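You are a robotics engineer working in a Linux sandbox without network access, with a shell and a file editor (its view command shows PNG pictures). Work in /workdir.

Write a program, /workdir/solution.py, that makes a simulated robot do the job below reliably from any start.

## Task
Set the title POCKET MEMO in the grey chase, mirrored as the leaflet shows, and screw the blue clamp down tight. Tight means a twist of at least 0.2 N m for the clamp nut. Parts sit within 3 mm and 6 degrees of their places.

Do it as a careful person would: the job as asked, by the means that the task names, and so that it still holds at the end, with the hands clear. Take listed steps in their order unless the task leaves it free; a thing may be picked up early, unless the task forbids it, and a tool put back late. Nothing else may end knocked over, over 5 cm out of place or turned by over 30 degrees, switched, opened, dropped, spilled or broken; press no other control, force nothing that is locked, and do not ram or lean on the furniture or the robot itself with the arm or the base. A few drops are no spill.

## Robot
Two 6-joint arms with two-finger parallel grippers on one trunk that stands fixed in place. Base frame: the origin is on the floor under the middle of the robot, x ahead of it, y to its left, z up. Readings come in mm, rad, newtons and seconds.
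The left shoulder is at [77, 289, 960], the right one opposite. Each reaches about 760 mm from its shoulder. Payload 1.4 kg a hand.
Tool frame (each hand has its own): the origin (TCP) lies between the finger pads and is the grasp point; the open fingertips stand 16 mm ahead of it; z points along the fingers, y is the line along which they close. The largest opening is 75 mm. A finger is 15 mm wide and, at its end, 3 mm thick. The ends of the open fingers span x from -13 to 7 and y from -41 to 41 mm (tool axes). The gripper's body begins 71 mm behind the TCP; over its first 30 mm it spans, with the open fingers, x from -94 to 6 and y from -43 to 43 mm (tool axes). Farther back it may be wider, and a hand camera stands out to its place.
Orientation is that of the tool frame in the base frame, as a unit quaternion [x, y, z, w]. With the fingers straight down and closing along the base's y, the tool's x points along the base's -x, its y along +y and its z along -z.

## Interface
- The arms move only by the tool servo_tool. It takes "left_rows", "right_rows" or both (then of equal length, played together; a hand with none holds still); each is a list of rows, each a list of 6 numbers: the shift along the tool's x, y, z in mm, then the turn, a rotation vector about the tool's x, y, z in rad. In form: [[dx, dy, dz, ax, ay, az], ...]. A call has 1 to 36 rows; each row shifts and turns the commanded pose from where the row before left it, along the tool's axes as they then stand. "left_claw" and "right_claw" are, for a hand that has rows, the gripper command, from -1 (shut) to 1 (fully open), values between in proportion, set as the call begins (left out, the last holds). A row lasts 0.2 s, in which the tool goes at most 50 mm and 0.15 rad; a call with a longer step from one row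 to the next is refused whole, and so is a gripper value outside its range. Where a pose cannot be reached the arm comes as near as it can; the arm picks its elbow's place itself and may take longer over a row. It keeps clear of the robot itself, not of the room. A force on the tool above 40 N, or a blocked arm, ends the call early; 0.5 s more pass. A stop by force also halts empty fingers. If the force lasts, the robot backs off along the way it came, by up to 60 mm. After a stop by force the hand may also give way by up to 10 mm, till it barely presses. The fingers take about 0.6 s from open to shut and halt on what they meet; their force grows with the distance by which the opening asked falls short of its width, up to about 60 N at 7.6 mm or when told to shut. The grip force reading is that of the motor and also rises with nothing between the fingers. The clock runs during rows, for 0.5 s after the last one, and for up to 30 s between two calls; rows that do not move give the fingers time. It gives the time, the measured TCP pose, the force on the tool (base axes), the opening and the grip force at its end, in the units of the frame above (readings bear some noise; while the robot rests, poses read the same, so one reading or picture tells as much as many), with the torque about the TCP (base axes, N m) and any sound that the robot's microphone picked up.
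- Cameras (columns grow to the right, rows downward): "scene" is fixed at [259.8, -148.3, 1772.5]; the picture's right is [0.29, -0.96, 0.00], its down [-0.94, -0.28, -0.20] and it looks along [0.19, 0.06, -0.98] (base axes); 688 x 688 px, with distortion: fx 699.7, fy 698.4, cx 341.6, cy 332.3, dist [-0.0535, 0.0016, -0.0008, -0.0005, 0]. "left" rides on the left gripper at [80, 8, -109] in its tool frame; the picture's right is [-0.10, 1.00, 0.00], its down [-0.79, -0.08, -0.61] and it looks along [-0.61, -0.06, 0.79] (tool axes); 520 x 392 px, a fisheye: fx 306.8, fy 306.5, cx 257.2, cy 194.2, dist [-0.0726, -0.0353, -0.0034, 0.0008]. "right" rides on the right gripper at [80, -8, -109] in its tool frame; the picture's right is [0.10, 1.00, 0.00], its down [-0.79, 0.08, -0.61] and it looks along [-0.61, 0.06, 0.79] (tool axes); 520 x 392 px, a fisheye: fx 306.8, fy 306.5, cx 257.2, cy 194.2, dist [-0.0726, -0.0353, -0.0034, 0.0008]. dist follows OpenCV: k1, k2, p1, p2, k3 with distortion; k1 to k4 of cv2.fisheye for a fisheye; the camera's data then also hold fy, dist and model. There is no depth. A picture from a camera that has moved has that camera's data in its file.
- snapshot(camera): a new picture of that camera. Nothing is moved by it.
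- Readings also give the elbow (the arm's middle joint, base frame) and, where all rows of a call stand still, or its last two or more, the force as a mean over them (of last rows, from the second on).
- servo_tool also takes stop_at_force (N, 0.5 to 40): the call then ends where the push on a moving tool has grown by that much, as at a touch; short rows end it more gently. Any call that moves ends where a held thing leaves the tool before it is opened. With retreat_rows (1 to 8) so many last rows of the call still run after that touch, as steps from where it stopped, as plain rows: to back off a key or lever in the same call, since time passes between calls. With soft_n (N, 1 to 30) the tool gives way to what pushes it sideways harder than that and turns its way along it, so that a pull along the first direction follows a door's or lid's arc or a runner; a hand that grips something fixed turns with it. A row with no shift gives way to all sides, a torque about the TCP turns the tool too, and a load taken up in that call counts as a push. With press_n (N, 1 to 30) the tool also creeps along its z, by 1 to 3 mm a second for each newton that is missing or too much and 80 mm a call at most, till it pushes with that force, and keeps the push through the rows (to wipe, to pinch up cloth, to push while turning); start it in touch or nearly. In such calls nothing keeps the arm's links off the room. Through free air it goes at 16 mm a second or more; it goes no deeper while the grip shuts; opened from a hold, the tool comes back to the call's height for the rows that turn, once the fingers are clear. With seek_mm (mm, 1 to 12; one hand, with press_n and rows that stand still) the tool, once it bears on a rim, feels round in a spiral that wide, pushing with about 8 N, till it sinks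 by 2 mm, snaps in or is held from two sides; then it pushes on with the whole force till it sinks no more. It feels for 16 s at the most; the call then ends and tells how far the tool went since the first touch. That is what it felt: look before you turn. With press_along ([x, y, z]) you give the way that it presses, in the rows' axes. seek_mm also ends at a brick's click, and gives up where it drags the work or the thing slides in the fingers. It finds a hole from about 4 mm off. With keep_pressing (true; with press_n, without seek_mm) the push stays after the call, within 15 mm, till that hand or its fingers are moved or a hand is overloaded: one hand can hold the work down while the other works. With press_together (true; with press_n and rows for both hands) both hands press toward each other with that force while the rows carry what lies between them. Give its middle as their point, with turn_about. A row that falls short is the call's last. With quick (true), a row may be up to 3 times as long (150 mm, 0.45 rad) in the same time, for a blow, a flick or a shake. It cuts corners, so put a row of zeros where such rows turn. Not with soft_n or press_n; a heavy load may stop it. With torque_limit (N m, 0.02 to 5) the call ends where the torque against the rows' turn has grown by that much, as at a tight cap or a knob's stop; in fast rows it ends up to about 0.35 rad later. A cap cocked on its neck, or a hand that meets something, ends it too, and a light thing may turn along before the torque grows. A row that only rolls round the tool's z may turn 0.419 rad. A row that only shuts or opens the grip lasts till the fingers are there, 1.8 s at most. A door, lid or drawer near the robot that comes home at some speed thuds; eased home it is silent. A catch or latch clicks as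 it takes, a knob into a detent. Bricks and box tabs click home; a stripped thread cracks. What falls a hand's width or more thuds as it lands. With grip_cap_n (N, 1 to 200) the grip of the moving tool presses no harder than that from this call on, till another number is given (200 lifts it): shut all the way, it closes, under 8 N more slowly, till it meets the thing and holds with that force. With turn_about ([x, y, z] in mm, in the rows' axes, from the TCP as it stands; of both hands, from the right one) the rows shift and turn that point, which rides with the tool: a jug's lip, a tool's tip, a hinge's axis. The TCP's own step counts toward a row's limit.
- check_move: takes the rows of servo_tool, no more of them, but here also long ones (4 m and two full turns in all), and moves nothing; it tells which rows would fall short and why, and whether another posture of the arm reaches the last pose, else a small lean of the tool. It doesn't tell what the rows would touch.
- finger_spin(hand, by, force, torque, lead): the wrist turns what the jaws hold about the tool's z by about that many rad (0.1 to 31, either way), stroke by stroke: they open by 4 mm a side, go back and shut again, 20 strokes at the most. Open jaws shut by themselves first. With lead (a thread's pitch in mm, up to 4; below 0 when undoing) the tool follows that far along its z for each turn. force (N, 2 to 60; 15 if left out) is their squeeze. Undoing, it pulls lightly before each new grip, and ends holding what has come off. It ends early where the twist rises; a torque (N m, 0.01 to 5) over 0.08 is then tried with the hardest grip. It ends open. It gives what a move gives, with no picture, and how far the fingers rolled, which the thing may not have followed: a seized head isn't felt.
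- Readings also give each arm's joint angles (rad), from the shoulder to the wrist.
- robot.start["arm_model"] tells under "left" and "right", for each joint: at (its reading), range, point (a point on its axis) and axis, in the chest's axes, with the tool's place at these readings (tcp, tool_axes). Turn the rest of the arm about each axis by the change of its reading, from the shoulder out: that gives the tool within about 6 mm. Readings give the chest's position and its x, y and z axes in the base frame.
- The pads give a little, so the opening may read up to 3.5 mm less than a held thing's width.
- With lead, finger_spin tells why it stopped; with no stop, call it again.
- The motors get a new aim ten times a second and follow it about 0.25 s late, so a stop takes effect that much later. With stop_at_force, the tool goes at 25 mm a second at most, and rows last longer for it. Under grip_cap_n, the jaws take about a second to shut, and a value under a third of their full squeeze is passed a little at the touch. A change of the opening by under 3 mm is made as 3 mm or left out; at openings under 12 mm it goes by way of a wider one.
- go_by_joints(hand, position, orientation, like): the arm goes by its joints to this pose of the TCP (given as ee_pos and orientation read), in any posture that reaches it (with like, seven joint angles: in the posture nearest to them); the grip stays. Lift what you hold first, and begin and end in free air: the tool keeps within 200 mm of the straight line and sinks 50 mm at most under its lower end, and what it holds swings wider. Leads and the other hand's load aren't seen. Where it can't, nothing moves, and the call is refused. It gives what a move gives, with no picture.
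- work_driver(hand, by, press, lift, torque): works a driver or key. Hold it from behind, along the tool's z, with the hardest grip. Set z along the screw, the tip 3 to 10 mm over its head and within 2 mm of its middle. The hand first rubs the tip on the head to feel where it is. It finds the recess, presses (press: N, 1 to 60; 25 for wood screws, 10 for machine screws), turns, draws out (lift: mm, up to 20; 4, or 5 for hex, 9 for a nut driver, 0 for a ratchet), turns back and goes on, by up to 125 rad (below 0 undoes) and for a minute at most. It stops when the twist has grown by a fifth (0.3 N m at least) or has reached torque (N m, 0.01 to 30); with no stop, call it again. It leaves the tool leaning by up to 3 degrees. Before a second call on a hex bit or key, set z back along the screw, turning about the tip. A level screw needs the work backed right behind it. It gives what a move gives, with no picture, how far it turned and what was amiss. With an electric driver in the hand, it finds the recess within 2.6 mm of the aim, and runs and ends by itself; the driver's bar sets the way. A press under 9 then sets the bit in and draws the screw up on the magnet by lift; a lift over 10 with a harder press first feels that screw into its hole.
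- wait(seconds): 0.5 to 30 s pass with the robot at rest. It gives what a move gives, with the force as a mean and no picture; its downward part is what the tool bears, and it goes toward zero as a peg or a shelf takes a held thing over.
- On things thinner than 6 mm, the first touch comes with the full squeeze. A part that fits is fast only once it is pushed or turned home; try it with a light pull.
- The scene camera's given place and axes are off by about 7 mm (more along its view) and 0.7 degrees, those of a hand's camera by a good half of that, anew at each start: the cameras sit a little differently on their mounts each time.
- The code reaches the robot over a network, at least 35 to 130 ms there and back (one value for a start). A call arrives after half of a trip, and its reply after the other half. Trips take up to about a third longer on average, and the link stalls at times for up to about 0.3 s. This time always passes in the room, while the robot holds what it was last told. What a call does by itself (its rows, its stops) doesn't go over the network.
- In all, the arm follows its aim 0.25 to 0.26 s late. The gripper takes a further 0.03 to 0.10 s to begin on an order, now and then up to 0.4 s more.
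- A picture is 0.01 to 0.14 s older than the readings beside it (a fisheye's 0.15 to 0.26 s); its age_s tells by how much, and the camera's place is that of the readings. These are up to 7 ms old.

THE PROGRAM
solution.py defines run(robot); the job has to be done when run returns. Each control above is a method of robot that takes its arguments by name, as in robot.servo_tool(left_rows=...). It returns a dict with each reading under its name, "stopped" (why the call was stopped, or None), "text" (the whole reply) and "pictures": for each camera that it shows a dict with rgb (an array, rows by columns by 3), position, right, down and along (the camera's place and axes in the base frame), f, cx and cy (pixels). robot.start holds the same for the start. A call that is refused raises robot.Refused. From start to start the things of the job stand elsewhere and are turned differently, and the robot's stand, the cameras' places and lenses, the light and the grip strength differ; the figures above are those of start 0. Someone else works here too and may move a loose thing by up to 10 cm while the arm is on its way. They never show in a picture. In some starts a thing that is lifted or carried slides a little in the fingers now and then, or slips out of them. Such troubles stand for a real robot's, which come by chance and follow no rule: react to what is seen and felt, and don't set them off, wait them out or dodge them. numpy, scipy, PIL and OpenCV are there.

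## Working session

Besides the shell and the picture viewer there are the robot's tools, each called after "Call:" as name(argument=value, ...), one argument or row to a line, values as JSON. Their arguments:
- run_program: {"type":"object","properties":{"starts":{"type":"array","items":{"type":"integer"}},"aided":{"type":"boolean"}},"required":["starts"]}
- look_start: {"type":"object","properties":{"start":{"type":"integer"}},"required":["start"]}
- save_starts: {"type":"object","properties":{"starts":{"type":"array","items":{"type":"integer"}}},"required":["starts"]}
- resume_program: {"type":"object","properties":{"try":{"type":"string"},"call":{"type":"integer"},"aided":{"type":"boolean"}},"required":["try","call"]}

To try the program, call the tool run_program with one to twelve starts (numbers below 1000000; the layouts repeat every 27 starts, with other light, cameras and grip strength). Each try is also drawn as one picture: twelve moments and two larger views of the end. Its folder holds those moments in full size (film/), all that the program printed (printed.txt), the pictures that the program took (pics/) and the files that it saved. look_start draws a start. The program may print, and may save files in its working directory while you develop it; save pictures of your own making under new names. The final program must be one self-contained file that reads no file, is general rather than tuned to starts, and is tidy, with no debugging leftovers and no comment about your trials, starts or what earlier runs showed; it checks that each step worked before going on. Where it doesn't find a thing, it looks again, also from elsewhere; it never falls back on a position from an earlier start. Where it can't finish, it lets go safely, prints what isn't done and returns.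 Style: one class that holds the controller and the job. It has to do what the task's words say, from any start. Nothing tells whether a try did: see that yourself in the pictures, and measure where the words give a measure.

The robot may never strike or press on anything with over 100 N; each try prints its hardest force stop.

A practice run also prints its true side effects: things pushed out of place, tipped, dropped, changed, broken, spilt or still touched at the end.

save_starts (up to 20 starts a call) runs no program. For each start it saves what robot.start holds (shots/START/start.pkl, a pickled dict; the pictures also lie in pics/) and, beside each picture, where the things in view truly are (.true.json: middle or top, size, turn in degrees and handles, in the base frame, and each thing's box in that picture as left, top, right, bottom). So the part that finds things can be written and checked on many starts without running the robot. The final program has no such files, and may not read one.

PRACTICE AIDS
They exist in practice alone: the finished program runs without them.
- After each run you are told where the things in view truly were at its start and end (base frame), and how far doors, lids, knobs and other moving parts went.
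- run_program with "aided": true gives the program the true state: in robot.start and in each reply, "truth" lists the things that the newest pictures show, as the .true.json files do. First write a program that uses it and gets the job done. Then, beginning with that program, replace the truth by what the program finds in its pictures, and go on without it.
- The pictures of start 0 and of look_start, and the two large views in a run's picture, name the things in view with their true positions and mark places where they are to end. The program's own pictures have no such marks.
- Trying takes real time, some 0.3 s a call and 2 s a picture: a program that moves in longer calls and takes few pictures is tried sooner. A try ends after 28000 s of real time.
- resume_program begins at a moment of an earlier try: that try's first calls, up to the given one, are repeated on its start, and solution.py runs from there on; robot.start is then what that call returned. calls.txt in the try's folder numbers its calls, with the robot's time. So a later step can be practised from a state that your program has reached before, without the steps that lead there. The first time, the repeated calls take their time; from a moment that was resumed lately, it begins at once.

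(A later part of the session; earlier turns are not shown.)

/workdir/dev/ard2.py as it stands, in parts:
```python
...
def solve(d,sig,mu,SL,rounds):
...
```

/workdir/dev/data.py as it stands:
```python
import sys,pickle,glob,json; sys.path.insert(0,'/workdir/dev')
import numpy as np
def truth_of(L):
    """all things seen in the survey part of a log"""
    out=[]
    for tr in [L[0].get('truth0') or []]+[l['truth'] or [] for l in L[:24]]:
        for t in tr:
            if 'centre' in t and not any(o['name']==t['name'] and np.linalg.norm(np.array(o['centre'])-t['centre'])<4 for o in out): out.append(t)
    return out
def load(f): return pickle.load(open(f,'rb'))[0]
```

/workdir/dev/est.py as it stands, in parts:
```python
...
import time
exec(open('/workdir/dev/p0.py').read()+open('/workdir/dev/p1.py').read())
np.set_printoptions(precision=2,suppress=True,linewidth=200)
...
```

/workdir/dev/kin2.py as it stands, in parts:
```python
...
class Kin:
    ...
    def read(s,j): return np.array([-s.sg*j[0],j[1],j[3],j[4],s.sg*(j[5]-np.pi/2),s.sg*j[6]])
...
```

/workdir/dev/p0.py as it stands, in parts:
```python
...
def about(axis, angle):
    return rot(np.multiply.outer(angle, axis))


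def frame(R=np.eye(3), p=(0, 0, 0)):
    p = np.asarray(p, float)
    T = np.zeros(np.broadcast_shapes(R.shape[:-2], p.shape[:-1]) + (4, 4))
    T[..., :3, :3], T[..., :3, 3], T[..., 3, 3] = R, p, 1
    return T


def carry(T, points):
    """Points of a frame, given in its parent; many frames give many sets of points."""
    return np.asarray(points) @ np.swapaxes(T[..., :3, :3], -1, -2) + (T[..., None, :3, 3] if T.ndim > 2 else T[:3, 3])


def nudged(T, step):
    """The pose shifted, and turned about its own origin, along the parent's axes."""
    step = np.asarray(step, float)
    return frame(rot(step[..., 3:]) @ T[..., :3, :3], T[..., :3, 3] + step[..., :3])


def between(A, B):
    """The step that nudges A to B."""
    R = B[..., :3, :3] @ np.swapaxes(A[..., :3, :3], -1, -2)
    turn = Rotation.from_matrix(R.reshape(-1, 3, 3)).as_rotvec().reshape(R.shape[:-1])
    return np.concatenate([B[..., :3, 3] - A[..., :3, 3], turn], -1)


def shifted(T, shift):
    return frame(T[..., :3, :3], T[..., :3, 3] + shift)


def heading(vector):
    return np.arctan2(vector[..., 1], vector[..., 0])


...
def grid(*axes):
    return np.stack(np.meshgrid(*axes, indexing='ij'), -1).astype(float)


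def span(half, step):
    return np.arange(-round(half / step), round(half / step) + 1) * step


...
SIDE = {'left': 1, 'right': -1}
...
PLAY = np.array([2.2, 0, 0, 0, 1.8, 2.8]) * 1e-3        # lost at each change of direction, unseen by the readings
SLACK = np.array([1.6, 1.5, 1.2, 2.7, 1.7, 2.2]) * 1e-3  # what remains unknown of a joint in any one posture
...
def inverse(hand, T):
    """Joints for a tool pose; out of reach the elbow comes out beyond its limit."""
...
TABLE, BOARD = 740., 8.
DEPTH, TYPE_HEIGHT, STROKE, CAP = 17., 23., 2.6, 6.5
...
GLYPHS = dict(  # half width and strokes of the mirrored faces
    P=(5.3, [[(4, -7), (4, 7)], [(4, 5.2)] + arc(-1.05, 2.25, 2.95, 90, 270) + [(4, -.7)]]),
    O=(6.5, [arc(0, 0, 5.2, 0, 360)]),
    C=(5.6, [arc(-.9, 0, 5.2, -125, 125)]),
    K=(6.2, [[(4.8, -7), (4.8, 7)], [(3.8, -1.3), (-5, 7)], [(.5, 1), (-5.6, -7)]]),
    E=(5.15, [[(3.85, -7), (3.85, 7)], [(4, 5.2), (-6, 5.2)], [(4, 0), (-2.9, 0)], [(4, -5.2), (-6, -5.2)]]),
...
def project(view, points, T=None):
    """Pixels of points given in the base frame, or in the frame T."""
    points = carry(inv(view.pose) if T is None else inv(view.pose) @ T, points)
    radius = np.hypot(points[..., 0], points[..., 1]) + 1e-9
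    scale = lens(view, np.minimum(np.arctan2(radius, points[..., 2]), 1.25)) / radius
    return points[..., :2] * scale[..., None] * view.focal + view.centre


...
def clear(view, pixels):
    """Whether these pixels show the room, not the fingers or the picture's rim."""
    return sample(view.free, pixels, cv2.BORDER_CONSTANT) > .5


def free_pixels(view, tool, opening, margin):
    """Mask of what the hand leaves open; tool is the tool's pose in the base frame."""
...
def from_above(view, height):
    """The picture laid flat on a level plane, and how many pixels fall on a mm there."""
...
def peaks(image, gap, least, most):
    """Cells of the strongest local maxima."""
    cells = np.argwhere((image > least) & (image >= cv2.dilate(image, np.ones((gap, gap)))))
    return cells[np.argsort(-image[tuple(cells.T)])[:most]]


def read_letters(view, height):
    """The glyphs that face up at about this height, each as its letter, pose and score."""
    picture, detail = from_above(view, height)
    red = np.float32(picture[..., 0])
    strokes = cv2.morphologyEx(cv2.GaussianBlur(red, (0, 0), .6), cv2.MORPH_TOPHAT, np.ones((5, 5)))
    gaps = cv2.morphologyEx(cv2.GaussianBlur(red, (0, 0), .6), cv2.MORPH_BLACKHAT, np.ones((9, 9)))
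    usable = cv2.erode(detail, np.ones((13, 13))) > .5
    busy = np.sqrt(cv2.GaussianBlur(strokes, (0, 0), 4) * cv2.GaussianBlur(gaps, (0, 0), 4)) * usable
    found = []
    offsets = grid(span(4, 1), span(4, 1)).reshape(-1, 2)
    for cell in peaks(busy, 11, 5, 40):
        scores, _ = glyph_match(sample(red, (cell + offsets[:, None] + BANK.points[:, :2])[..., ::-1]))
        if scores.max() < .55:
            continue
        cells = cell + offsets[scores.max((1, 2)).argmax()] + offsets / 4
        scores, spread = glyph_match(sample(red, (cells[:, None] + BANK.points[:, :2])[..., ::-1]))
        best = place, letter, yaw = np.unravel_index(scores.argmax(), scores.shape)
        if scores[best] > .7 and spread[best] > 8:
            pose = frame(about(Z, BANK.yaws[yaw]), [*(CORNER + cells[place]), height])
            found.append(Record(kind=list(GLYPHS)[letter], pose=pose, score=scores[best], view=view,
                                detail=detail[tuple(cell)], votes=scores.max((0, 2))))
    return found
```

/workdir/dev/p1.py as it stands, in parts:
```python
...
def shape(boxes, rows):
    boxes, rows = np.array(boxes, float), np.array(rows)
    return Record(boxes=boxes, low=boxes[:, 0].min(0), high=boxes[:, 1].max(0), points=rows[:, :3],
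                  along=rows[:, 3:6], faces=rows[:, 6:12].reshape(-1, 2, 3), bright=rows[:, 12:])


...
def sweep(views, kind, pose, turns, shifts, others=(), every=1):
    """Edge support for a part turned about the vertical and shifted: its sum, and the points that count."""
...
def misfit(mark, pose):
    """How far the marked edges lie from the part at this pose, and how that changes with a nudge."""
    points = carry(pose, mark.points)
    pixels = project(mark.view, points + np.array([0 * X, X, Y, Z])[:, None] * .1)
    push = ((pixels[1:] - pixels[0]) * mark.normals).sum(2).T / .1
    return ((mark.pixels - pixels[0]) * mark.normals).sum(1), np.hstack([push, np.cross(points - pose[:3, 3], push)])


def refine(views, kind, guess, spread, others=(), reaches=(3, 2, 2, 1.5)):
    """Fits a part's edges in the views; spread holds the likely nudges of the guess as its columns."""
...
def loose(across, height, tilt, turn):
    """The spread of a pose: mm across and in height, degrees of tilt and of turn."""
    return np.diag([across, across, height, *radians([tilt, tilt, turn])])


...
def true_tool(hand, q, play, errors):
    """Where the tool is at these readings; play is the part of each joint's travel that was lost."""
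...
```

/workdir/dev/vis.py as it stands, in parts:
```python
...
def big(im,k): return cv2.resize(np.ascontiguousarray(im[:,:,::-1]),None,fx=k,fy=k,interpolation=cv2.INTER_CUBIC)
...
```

```bash
cd /workdir; cat > dev/p2.py <<'E'


# ---------------------------------------------------------------- calibration

def toned(rgb):
    return cv2.GaussianBlur(np.float32((rgb / 130) ** 1.3 * 100), (0, 0), .5)


def fit_mount(views, mount):
    """The camera's true pose on the hand, from the outline of the open fingers."""
    view = Record(**vars(views[0]))
    view.tone = toned(np.percentile([other.rgb for other in views], 70, axis=0))
    view.free, view.field, view.pose = np.ones_like(view.free), None, mount
    shifts = grid(span(11, .7), span(11, .7), span(10, 2)).reshape(-1, 3) @ mount[:3, :3].T
    support, _ = sweep([view], 'fingers', np.eye(4), [0], shifts)
    fit = refine([view], 'fingers', frame(p=shifts[support.argmax()]), loose(4, 4, .4, .4))
    return inv(fit.pose) @ mount if fit.score > .55 else None


def aim(view):
    """Sets the camera's pose from the arm's model, with its change by the arm's errors and slack."""
    arm, count = view.arm, len(ERRORS)
    trials = np.r_[arm.errors, view.slack] + 1e-4 * np.eye(count + 7, count + 6, -1)
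    poses = true_tool(arm.hand, view.q, view.play - trials[:, count:], trials[:, :count]) @ arm.mount
    view.pose, view.change = poses[0], between(poses[0], poses[1:]).T / 1e-4


def adjust(views, marks, blurs):
    """Fits the arms' errors, the views' slack and the things' poses to the marks, in ever sharper rounds."""
    arms, things = ({id(item): item for item in items}.values()
                    for items in ([view.arm for view in views], [mark.thing for mark in marks]))
    for thing in things:
        thing.step = between(thing.guess, thing.pose)
    unknowns = ([(arm.errors, ERRORS) for arm in arms] + [(view.slack, SLACK) for view in views]
                + [(thing.step, np.diag(thing.spread)) for thing in things])
    ends = np.cumsum([len(values) for values, _ in unknowns])
    cells = {id(values): np.arange(end - len(values), end) for (values, _), end in zip(unknowns, ends)}
    for blur in blurs:
        now, likely = map(np.concatenate, zip(*unknowns))
        matrix, vector = np.diag(likely ** -2), -now / likely ** 2
        for mark in marks:
            view, thing = mark.view, mark.thing
            gap, change = misfit(mark, thing.pose)
            swing = np.cross(view.change[3:].T, thing.pose[:3, 3] - view.pose[:3, 3]).T
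            change = change @ np.hstack([-view.change - np.vstack([swing, 0 * swing]), np.eye(6)])
            weights = mark.weights * min(.7, 50 / mark.weights.sum())
            weighted = change.T * weights / (blur ** 2 + np.average(gap ** 2, weights=weights))
            index = np.concatenate([cells[id(values)] for values in (view.arm.errors, view.slack, thing.step)])
            matrix[np.ix_(index, index)] += weighted @ change
            vector[index] += weighted @ gap
        step = np.linalg.solve(matrix, vector)
        for values, _ in unknowns:
            values += step[cells[id(values)]]
        for view in views:
            aim(view)
        for thing in things:
            thing.pose = nudged(thing.guess, thing.step)


def sighted(sighting, height):
    """Where a glyph that was seen would be at this height."""
    eye, pose = sighting.view.pose[:3, 3], sighting.view.pose @ sighting.local
    return frame(about(Z, heading(pose[:3, 0])), eye + (pose[:3, 3] - eye) * (height - eye[2]) / (pose[2, 3] - eye[2]))


def gather(sightings, reach):
    """Joins the sightings of each glyph to a standing letter with its marks."""
    things, top = [], TABLE + BOARD / 2 + TYPE_HEIGHT
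    for sighting in sorted(sightings, key=lambda sighting: -sighting.score):
        pose = shifted(sighted(sighting, top), -TYPE_HEIGHT / 2 * Z)
        round_glyph = sighting.kind == 'O'
        alike = [thing for thing in things if thing.kind == sighting.kind and apart(thing.pose, pose) < reach
                 and (round_glyph or abs(between(thing.pose, pose)[5]) < .35)]
        thing = min(alike, key=lambda thing: apart(thing.pose, pose), default=None)
        if thing is None:
            thing = Record(kind=sighting.kind, pose=pose, guess=pose, spread=loose(40, 5, .01, 10), marks=[], score=0)
            things.append(thing)
        if all(mark.view is not sighting.view for mark in thing.marks):
            points = np.array([X, -X, Y, -Y] * 2) * (0 if round_glyph else 4)
            thing.score += sighting.score - .68
            thing.marks.append(Record(view=sighting.view, thing=thing, points=points + Z * TYPE_HEIGHT / 2,
                                      pixels=project(sighting.view, points, sighting.view.pose @ sighting.local),
                                      normals=np.repeat(np.eye(2), 4, 0), weights=np.ones(8)))
    return sorted(things, key=lambda thing: -thing.score)


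def apart(A, B):
    return norm(A[..., :2, 3] - B[..., :2, 3], axis=-1)


def rested(kind, pose, levels):
    """The pose with the part's lowest point on the nearest of these levels."""
    model = SHAPES[kind]
    bottom = carry(pose, grid(*zip(model.low, model.high)).reshape(-1, 3))[:, 2].min()
    return shifted(pose, Z * min(np.subtract(levels, bottom), key=abs))


def around(things, pose, reach=110):
    return [thing for thing in things if 3 < norm(thing.pose[:3, 3] - pose[:3, 3]) < reach]


def edge_marks(views, things):
    """The things' edges in each view that shows them well."""
    marks, shifts = [], grid(span(3, 1), span(3, 1), [0]).reshape(-1, 3)
    for thing in things:
        others = around(things, thing.pose)
        for view in views:
            if norm(thing.pose[:3, 3] - view.pose[:3, 3]) > 330:
                continue
            support, count = sweep([view], thing.kind, thing.pose, [0], shifts, others)
            if count.max() > .3 * len(SHAPES[thing.kind].points):
                fit = refine([view], thing.kind, shifted(thing.pose, shifts[support.argmax()]), loose(2, 1.5, .7, 2), others)
                marks += [Record(thing=thing, **vars(mark)) for mark in fit.marks if fit.score > .45]
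    return marks


def calibrate(views):
    """Learns the arms' errors from the letters that stand about, and returns those letters."""
    sightings = [sighting for view in views for sighting in read_letters(view, TABLE + BOARD / 2 + TYPE_HEIGHT)]
    for reach, kinds in ((45, 'PCKEMRF'), (14, GLYPHS), (9, GLYPHS)):
        letters = [thing for thing in gather([one for one in sightings if one.kind in kinds], reach)
                   if thing.score > .25 and len(thing.marks) > 1]
        adjust(views, [mark for thing in letters for mark in thing.marks], np.geomspace(reach / 2, 1, 6))
    return letters
E
python3 - <<'E'
import re
s=open('/workdir/dev/p0.py').read()
s=s.replace("""found.append(Record(kind=list(GLYPHS)[letter], pose=pose, score=scores[best], view=view,
                                detail=detail[tuple(cell)], votes=scores.max((0, 2))))""","""found.append(Record(kind=list(GLYPHS)[letter], local=inv(view.pose) @ pose, score=scores[best], view=view))""")
s=s.replace('each as its letter, pose and score','each as its letter, its pose from the camera and a score')
open('/workdir/dev/p0.py','w').write(s)
E
cat > dev/off.py <<'E'
from data import *
import time,os
for _p in ('p0','p1','p2','p3','p4'):
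    if os.path.exists(f'/workdir/dev/{_p}.py'): exec(compile(open(f'/workdir/dev/{_p}.py').read(),_p,'exec'))
np.set_printoptions(precision=2,suppress=True,linewidth=200)
LOGS=sorted(glob.glob('/workdir/runs/009*/log.pkl')+glob.glob('/workdir/runs/010*/log.pkl'))
def views_of(L):
    V=[];arms={h:Record(hand=h,errors=np.zeros(13)) for h in SIDE}
    for l in L:
        p=l['pic'];h=l['cam']
        v=Record(rgb=p['rgb'],dist=p['dist'],focal=np.array([p['f'],p['fy']]),centre=np.array([p['cx'],p['cy']]),arm=arms[h],field=None,slack=np.zeros(6),tone=toned(p['rgb']),free=np.ones(p['rgb'].shape[:2],np.float32),tag=l['tag'],truth=l['truth'])
        v.read=frame(Rotation.from_matrix(np.array([p['right'],p['down'],p['along']]).T).as_matrix(),p['position'])
        v.tool=frame(Rotation.from_quat(l['last'][h+'_orientation']).as_matrix(),l['last'][h+'_ee_pos']);V.append(v)
    for h,a in arms.items():
        vs=[v for v in V if v.arm is a];Ts=np.array([inv(v.tool)@v.read for v in vs]);M=nudged(Ts[0],np.median(between(Ts[0],Ts),0))
        a.mount=fit_mount(vs[:12],M);q=None;play=np.zeros(6)
        for v in vs:
            v.q=inverse(h,v.read@inv(M))
            if q is not None: play=np.clip(play+v.q-q,-PLAY,PLAY)
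            v.play=play;q=v.q;aim(v);v.free=free_pixels(v,v.pose@inv(a.mount),75,3)
    return V
def kind_of(t):
    n=t['name']
    return n[7].upper() if n.startswith('letter') else {'type spacer':'spacer','type chase':'chase','line clamp':'clamp','clamp nut':'nut'}.get(n)
E
cat > dev/a.py <<'E'
from off import *
for f in LOGS:
    L=load(f);t0=time.time();V=views_of(L[:24]);t1=time.time();T=calibrate(V);tr=[t for t in truth_of(L) if kind_of(t) in GLYPHS]
    s='';E=[]
    for t in T:
        c=[u for u in tr if kind_of(u)==t.kind and norm(np.array(u['centre'][:2])-t.pose[:2,3])<15]
        if c: E.append(t.pose[:3,3]-np.r_[c[0]['centre'][:2],c[0]['foot_top_z'][1]-11.5]);tr.remove(c[0])
        else: s+=' FALSE %s %s %.2f/%d'%(t.kind,t.pose[:3,3].round(),t.score,len(t.marks))
    E=np.array(E)
    print(f[-11:-8],'%.1f %.1fs'%(t1-t0,time.time()-t1),len(E),'mean',E.mean(0).round(1),'maxdev',abs(E-E.mean(0)).max(0).round(1),s,'MISS',[(kind_of(u),u['centre'],u['tilt']) for u in tr if u['tilt']<60])
E
cd dev; python3 a.py
```

```text
108 0.6 1.7s 11 mean [-0.8 -0.6  0.2] maxdev [2.5 1.3 2.4]  MISS []
111 0.5 1.6s 10 mean [-0.4 -1.8  0.4] maxdev [0.9 0.6 1.2]  MISS []
113 0.6 1.6s 9 mean [ 1.5 -1.   1.9] maxdev [1.1 0.9 0.8]  MISS [('K', [517.0, 235.0, 760.0], 0), ('E', [581.0, 344.0, 760.0], 0), ('R', [525.0, 277.0, 760.0], 0)]
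115 0.6 2.0s 11 mean [-0.3  1.3  1.8] maxdev [1.  1.1 1.3]  FALSE T [ 451. -144.  748.] 0.34/2 FALSE T [353. 291. 750.] 0.27/3 MISS []
118 0.6 1.8s 11 mean [-0.3  0.7  2. ] maxdev [1.2 1.3 1.5]  FALSE T [353. 290. 748.] 0.37/3 MISS []
120 0.6 1.6s 11 mean [-0.4  0.2  1.6] maxdev [0.7 0.6 1.5]  MISS []
123 0.5 1.7s 11 mean [0.1 2.5 1.8] maxdev [0.7 0.8 2.5]  FALSE T [539. 292. 750.] 0.30/3 MISS []
125 0.5 1.6s 8 mean [0.2 0.9 1.2] maxdev [2.5 1.9 1.8]  MISS [('E', [438.0, -150.0, 760.0], 0), ('E', [305.0, 121.0, 752.0], 0)]
130 0.5 1.6s 9 mean [-1.8  0.7  0.6] maxdev [2.6 2.9 3.8]  MISS [('F', [359.0, -210.0, 760.0], 0), ('R', [495.0, 280.0, 760.0], 0)]
132 0.5 1.6s 11 mean [-0.6 -1.6  2. ] maxdev [4.8 2.1 2.5]  MISS []
133 0.5 1.5s 10 mean [-1.4  0.7  1.2] maxdev [1.1 1.5 1.9]  MISS []
134 0.5 1.7s 11 mean [ 0.7 -2.2  2.7] maxdev [1.2 0.9 1.9]  FALSE T [540. 289. 748.] 0.40/3 FALSE T [354. 289. 749.] 0.27/3 MISS []
138 0.5 1.6s 10 mean [ 0.1 -1.4  0.3] maxdev [0.8 0.9 2.5]  MISS []
142 0.5 1.7s 11 mean [0.3 0.2 1.4] maxdev [0.6 0.6 1.1]  FALSE T [ 452. -146.  747.] 0.33/2 MISS []
159 0.5 1.5s 11 mean [-0.4 -2.3  2.4] maxdev [1.3 1.4 1.7]  FALSE T [538. 336. 749.] 0.28/4 MISS []
```

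```bash
cd /workdir/dev; cat > a.py <<'E'
from off import *
from vis import big
rows=[]
for n,P in (('113',[517,235,771]),('113',[581,344,771]),('125',[438,-150,771]),('125',[305,121,763]),('130',[495,280,771]),('130',[359,-210,771])):
    f=[f for f in LOGS if n in f][0];L=load(f);V=views_of(L[:24]);T=calibrate(V);P=np.array(P,float)
    c=[]
    for v in V:
        px=project(v,P[None])
        if clear(v,px)[0]: c.append((norm(v.pose[:3,3]-P),v,px[0]))
    c.sort(key=lambda a:a[0]);row=[]
    for d,v,px in c[:7]:
        im=big(cv2.getRectSubPix(v.rgb,(56,56),tuple(map(float,px))),3)
        s=[x for x in read_letters(v,767) if norm((v.pose@x.local)[:2,3]-P[:2])<10]
        cv2.putText(im,'%d %s'%(d,' '.join('%s%.2f'%(x.kind,x.score) for x in s)),(2,14),0,.5,(255,0,0),2);row.append(im)
    rows.append(np.hstack(row+[0*im]*(7-len(row))))
cv2.imwrite('../v/a.png',np.vstack(rows))
E
python3 a.py
```

```text
(no output)
```

View /workdir/v/a.png

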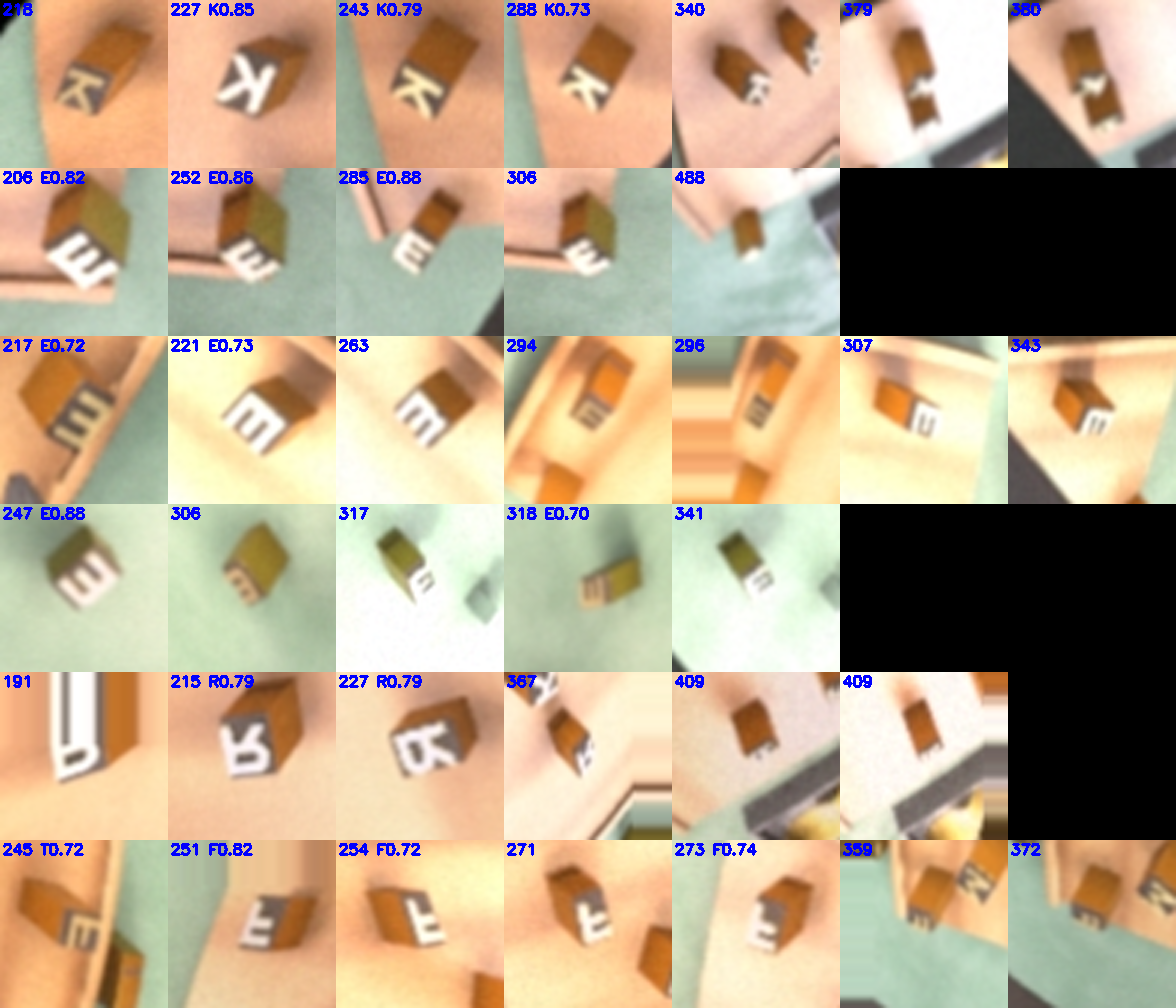

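```bash
cd /workdir/dev; cat > p3.py <<'E'


# ---------------------------------------------------------------- finding things

def overview(views):
    """The table from above, how much each spot stands out from its surround in all views, and where it was seen."""
    mosaic, bumps, weights = np.zeros(CELLS + (3,)), np.zeros(CELLS), np.full((2,) + CELLS, 1e-9)
    for view in views:
        picture, detail = from_above(view, TABLE + 4)
        mosaic += picture * detail[..., None] ** 6
        weights[0] += detail ** 6
        picture, detail = from_above(view, TABLE + 10)
        picture = cv2.resize(picture, None, fx=.5, fy=.5, interpolation=cv2.INTER_AREA)
        odd = norm(np.log(picture + 20.) - np.log(cv2.medianBlur(picture, 27) + 20.), axis=2)
        bumps += cv2.resize(np.log(np.clip(odd, .04, .6)), CELLS[::-1]) * detail ** 3
        weights[1] += detail ** 3
    seen = weights[0] > .45 ** 6
    return np.float32(mosaic / weights[0][..., None]), cv2.GaussianBlur(np.exp(bumps / weights[1]) * seen, (0, 0), 3), seen
E
cat > a.py <<'E'
from off import *
ims=[]
for f in LOGS:
    L=load(f);V=views_of(L[:24]);T=calibrate(V);t0=time.time();mo,bu,seen=overview(V);t1=time.time()
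    pk=peaks(bu,15,.08,200);tr=[t for t in truth_of(L) if kind_of(t) not in(None,'chase','clamp')];s=''
    for t in tr:
        d=norm(pk+CORNER-t['centre'][:2],axis=1);i=d.argmin()
        if d[i]>4 or bu[tuple(pk[i])]<.3: s+=' %s%s:%.2f/%.0fmm#%d'%(kind_of(t),'L'*(t['tilt']>30),bu[tuple(pk[i])],d[i],i)
    print(f[-11:-8],'%.1fs'%(t1-t0),len(pk),(bu[tuple(pk.T)]>.15).sum(),s)
    for v in V: v.field=None
    pickle.dump((V,T,mo,bu,seen),open(f.replace('log.pkl','ov.pkl'),'wb'))
    ims.append(np.hstack([mo[::-1,::-1,::-1],np.dstack([bu[::-1,::-1]*400]*3)]))
cv2.imwrite('../v/a.png',cv2.resize(np.vstack([ims[i] for i in (0,2,7,8)]),None,fx=.6,fy=.6,interpolation=cv2.INTER_AREA))
E
python3 a.py
```

```text
108 1.8s 200 200  P:0.56/5mm#46 K:0.56/6mm#51 E:0.55/5mm#62 T:0.57/5mm#41 spacer:0.30/15mm#185 M:0.59/5mm#14 M:0.59/7mm#11 O:0.55/7mm#63 nut:0.51/9mm#86
111 1.9s 200 200  P:0.54/5mm#55 OL:0.59/10mm#17 C:0.52/6mm#64 T:0.54/7mm#54 spacer:0.36/9mm#126 M:0.52/7mm#65 OL:0.55/9mm#40 spacer:0.49/8mm#76 nut:0.54/17mm#51
113 1.8s 200 200  O:0.52/9mm#50 C:0.58/5mm#17 K:0.59/4mm#12 spacer:0.46/6mm#77 M:0.57/4mm#21 O:0.57/5mm#26
115 1.8s 200 200  P:0.57/4mm#35 O:0.58/6mm#18 K:0.59/6mm#9 E:0.53/5mm#61 TL:0.56/4mm#45 spacer:0.50/7mm#71 E:0.55/7mm#55 M:0.56/6mm#42 O:0.56/7mm#44 spacer:0.53/8mm#62 nut:0.58/4mm#19
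118 1.6s 200 200  P:0.59/5mm#13 C:0.59/6mm#9 spacer:0.43/5mm#108 M:0.58/6mm#27 M:0.56/4mm#48 OL:0.55/6mm#58 spacer:0.45/5mm#95 nut:0.56/9mm#49
120 1.6s 200 200  P:0.57/4mm#20 O:0.56/6mm#24 K:0.59/5mm#6 E:0.55/8mm#33 M:0.54/6mm#39 spacer:0.43/4mm#99 nutL:0.56/6mm#25 R:0.58/5mm#14
123 1.6s 200 200  P:0.52/7mm#70 O:0.59/6mm#15 TL:0.59/12mm#12 spacer:0.49/6mm#82 M:0.57/6mm#41 M:0.55/5mm#55 O:0.55/6mm#52 nut:0.53/15mm#68 R:0.55/4mm#53
125 1.6s 200 200  O:0.59/5mm#14 K:0.57/7mm#36 T:0.54/8mm#56 spacer:0.42/9mm#107 M:0.59/9mm#10 E:0.54/5mm#57 M:0.58/4mm#23 spacer:0.30/11mm#168 nut:0.59/18mm#15
130 1.5s 200 200  PL:0.56/9mm#28 O:0.53/7mm#36 K:0.56/7mm#20 E:0.59/7mm#13 T:0.48/8mm#62 spacer:0.43/5mm#92 M:0.56/8mm#26 E:0.58/5mm#17 M:0.59/5mm#12 O:0.60/10mm#5 spacer:0.39/7mm#110 nut:0.48/8mm#68 R:0.58/7mm#14
132 1.7s 200 200  P:0.57/7mm#24 O:0.56/8mm#36 C:0.59/4mm#12 K:0.56/5mm#44 T:0.60/4mm#7 spacer:0.53/5mm#57 ML:0.60/14mm#10 E:0.53/6mm#58 M:0.59/6mm#16 O:0.57/5mm#27 spacer:0.55/8mm#53 R:0.59/6mm#17
133 1.7s 200 200  P:0.59/5mm#16 O:0.54/9mm#50 C:0.58/8mm#21 M:0.59/7mm#13 E:0.56/6mm#43 M:0.52/11mm#56 O:0.59/6mm#12 spacer:0.45/5mm#86 nut:0.51/11mm#58 R:0.59/6mm#14
134 1.8s 200 200  O:0.55/6mm#57 spacer:0.35/8mm#135 M:0.52/5mm#70 E:0.57/6mm#46 M:0.59/4mm#15 spacer:0.45/6mm#101 nut:0.59/7mm#17 R:0.56/5mm#49
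138 1.6s 200 200  P:0.56/5mm#53 OL:0.60/13mm#10 T:0.56/6mm#49 spacer:0.48/7mm#94 M:0.54/8mm#66 OL:0.56/6mm#46 spacer:0.39/6mm#135 nut:0.54/5mm#68
142 1.6s 200 200  O:0.58/5mm#29 E:0.55/4mm#50 TL:0.57/7mm#31 spacer:0.49/6mm#75 E:0.54/5mm#58 M:0.56/4mm#48 O:0.54/6mm#57 spacer:0.48/6mm#80
159 1.6s 200 200  P:0.58/7mm#29 O:0.57/8mm#45 C:0.59/5mm#22 K:0.56/5mm#60 T:0.60/4mm#7 spacer:0.46/6mm#107 ML:0.59/15mm#19 E:0.52/5mm#85 M:0.59/5mm#25 O:0.58/5mm#35 nut:0.59/9mm#26 R:0.58/6mm#36[ WARN:0@59.698] global loadsave.cpp:1063 imwrite_ Unsupported depth image for selected encoder is fallbacked to CV_8U.
```

View /workdir/v/a.png

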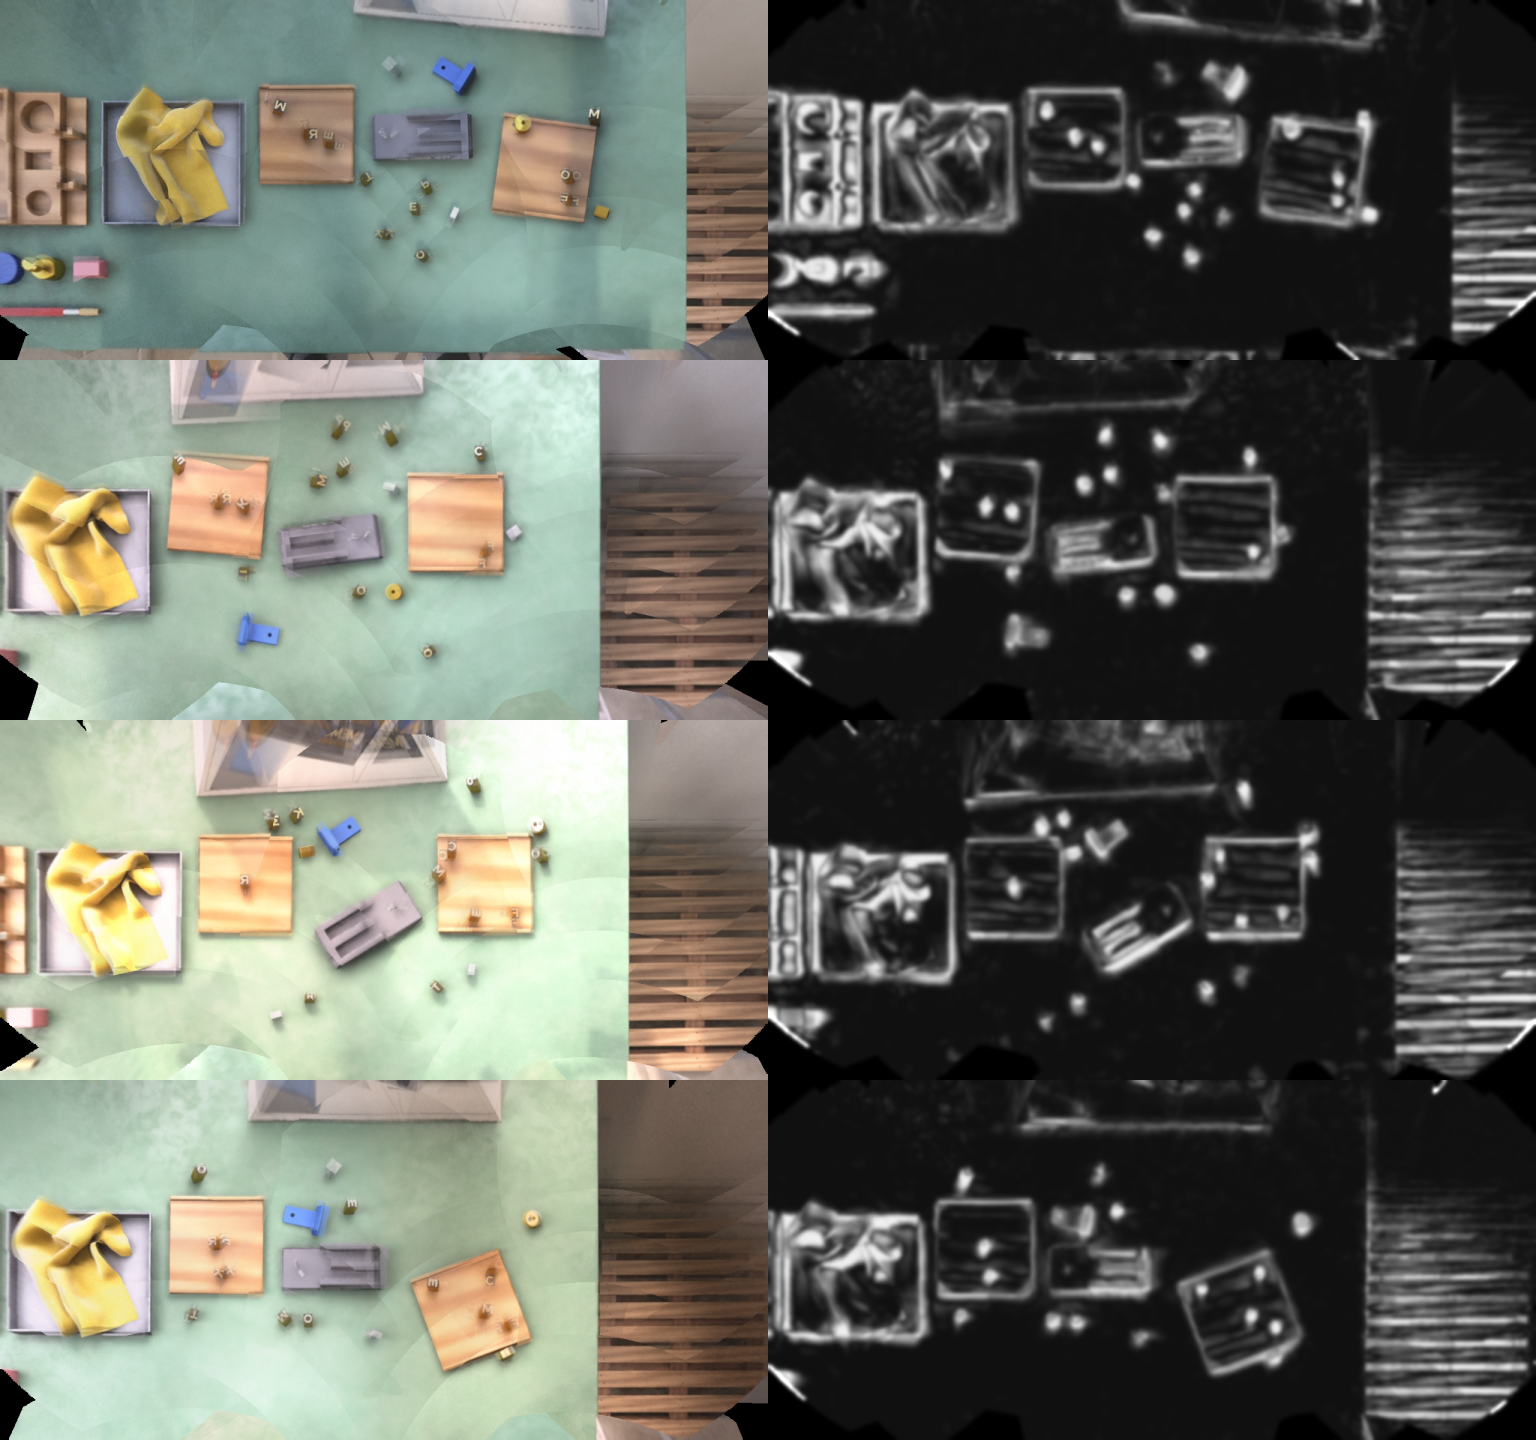

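```bash
cd /workdir/dev; cat > a.py <<'E'
from off import *
ims=[]
def chroma(p):
    l=np.log(np.float32(p)+10);return l[...,[0,2]]-l[...,1:2]
for k,f in enumerate(LOGS):
    V,T,mo,bu,seen=pickle.load(open(f.replace('log.pkl','ov.pkl'),'rb'))
    tr=truth_of(load(f));c=chroma(mo);g=np.median(c[50:500,300:900].reshape(-1,2),0)
    def at(t,r=3): i,j=np.int32(np.array(t['centre'][:2])-CORNER);return (np.median(c[i-r:i+r,j-r:j+r].reshape(-1,2),0)-g).round(2)
    print(f[-11:-8],g,'wood',*[at(t,50) for t in tr if 'board' in t['name']],'chase',*[at(t,30) for t in tr if 'chase' in t['name']],'sp',*[at(t) for t in tr if 'spacer' in t['name']],'nut',*[at(t,7) for t in tr if 'nut' in t['name']],'cl',*[at(t,7) for t in tr if 'line' in t['name']],'ly',*[at(t) for t in tr if 'letter' in t['name'] and t['tilt']>50])
E
python3 a.py
```

```text
108 [-0.2  -0.05] wood [ 0.41 -0.13] chase [0.18 0.18] sp [0.04 0.05] [0.18 0.06] nut [ 0.33 -0.52] cl [-0.11  0.62] ly [ 0.37 -0.62]
111 [-0.11 -0.14] wood [ 0.37 -0.12] chase [0.18 0.18] sp [0.1 0.1] [0.07 0.09] nut [ 0.15 -0.13] cl [-0.17  0.51] ly [ 0.36 -0.64] [ 0.29 -0.49]
113 [-0.13 -0.09] wood [ 0.35 -0.15] chase [0.19 0.17] sp [0.04 0.06] [0.15 0.14] nut [ 0.29 -0.56] cl [-0.13  0.54] ly
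115 [-0.16 -0.08] wood chase [0.17 0.18] sp [ 0.32 -0.  ] [0.1  0.07] nut [ 0.37 -0.62] cl [-0.13  0.53] ly [ 0.35 -0.51]
118 [-0.12 -0.13] wood [ 0.4  -0.16] chase [0.18 0.17] sp [0.15 0.12] [0.15 0.12] nut [ 0.33 -0.59] cl [-0.12  0.59] ly [ 0.24 -0.42]
120 [-0.14 -0.1 ] wood [ 0.42 -0.16] chase [0.17 0.19] sp [0.14 0.14] [0.13 0.13] nut [ 0.45 -0.57] cl [-0.13  0.63] ly [ 0.36 -0.52]
123 [-0.12 -0.11] wood chase [0.17 0.18] sp [-0.01  0.01] [0.08 0.08] nut [ 0.17 -0.11] cl [-0.1   0.57] ly [ 0.37 -0.53]
125 [-0.08 -0.14] wood [ 0.18 -0.14] chase [0.16 0.17] sp [0.1 0.1] [0.06 0.12] nut [0.09 0.09] cl [-0.13  0.57] ly [ 0.36 -0.44]
130 [-0.09 -0.15] wood [ 0.32 -0.13] chase [0.14 0.22] sp [0.03 0.12] [0.1  0.14] nut [ 0.22 -0.17] cl [-0.2   0.55] ly [ 0.18 -0.08]
132 [-0.13 -0.13] wood [ 0.38 -0.16] chase [0.16 0.19] sp [ 0.25 -0.04] [0.13 0.12] nut [ 0.31 -0.54] cl [-0.13  0.53] ly [ 0.34 -0.66]
133 [-0.13 -0.1 ] wood [ 0.37 -0.12] chase [0.19 0.16] sp [0.26 0.03] [0.07 0.03] nut [ 0.38 -0.46] cl [-0.12  0.58] ly [ 0.32 -0.58] [ 0.23 -0.16]
134 [-0.14 -0.04] wood [ 0.41 -0.16] chase [0.16 0.19] sp [0.07 0.07] [0.06 0.1 ] nut [ 0.29 -0.55] cl [-0.12  0.59] ly [ 0.35 -0.6 ]
138 [-0.1  -0.12] wood [ 0.4  -0.12] chase [0.18 0.19] sp [0.08 0.08] [0.08 0.09] nut [ 0.17 -0.18] cl [-0.17  0.57] ly [ 0.31 -0.58] [ 0.34 -0.51]
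142 [-0.12 -0.13] wood [ 0.4  -0.13] chase [0.19 0.17] sp [ 0.32 -0.  ] [0.04 0.04] nut [ 0.4  -0.64] cl [-0.14  0.63] ly [ 0.42 -0.57]
159 [-0.15 -0.08] wood [ 0.38 -0.17] chase [0.17 0.18] sp [0.23 0.01] [0.11 0.13] nut [ 0.32 -0.61] cl [-0.14  0.56] ly [ 0.43 -0.7 ]
```

```bash
cd /workdir/dev; cat > p3.py <<'E'


# ---------------------------------------------------------------- finding things

WOOD, GREY, BLUE, BRASS = np.array([[.39, -.14], [.17, .18], [-.13, .57], [.35, -.55]])    # as against the table


def hue(rgb):
    """Red and blue against green, whatever the brightness."""
    logs = np.log(np.float32(rgb) + 10)
    return logs[..., ::2] - logs[..., 1:2]


def table_hue(views):
    hues = []
    for view in views:
        picture, detail = from_above(view, TABLE)
        hues.append(hue(picture[::6, ::6])[(detail[::6, ::6] > .7) & (picture[::6, ::6, 1] < 245)])
    hues = np.concatenate(hues)
    return np.median(hues[hues[:, 0] < np.percentile(hues[:, 0], 50)], 0)


def overview(views):
    """The table from above: its hues, how unlike table and boards each spot looks in all views, and what was seen."""
    hues, odd, weights = np.zeros(CELLS + (2,)), np.zeros(CELLS), np.full((2,) + CELLS, 1e-9)
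    for view in views:
        picture, detail = from_above(view, TABLE + 4)
        weight = detail ** 6 * np.where(picture[..., 1] < 250, 1, .05)
        hues += (hue(picture) - view.arm.green) * weight[..., None]
        weights[0] += weight
        picture, detail = from_above(view, TABLE + 12)
        weight = detail ** 2 * np.where(picture[..., 1] < 250, 1, .05)
        tint = cv2.GaussianBlur(hue(picture), (0, 0), 1.5) - view.arm.green
        ground = np.clip(tint @ WOOD / (WOOD @ WOOD), -.3, 1.3)[..., None] * WOOD
        odd += (tint - ground) @ (.34, .94) * weight
        weights[1] += weight
    return np.float32(hues / weights[0][..., None]), np.float32(odd / weights[1]), weights[0] > .3 ** 6
E
cat > a.py <<'E'
from off import *
ims=[]
for k in (0,2,7,8,9,10):
    f=LOGS[k];V,T,mo,bu,seen=pickle.load(open(f.replace('log.pkl','ov.pkl'),'rb'))
    for h in SIDE: vs=[v for v in V if v.arm.hand==h];vs[0].arm.green=table_hue(vs)
    hu,odd,seen=overview(V)
    a=np.dstack([hu[...,1]*300+128,128+0*odd,hu[...,0]*300+128])*seen[...,None]
    ims.append(np.uint8(np.clip(np.hstack([a[::-1,::-1],np.dstack([odd[::-1,::-1]*500+128]*3)]),0,255)))
cv2.imwrite('../v/a.png',cv2.resize(np.vstack(ims),None,fx=.5,fy=.5,interpolation=cv2.INTER_AREA))
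E
python3 a.py
```

```text
(no output)
```

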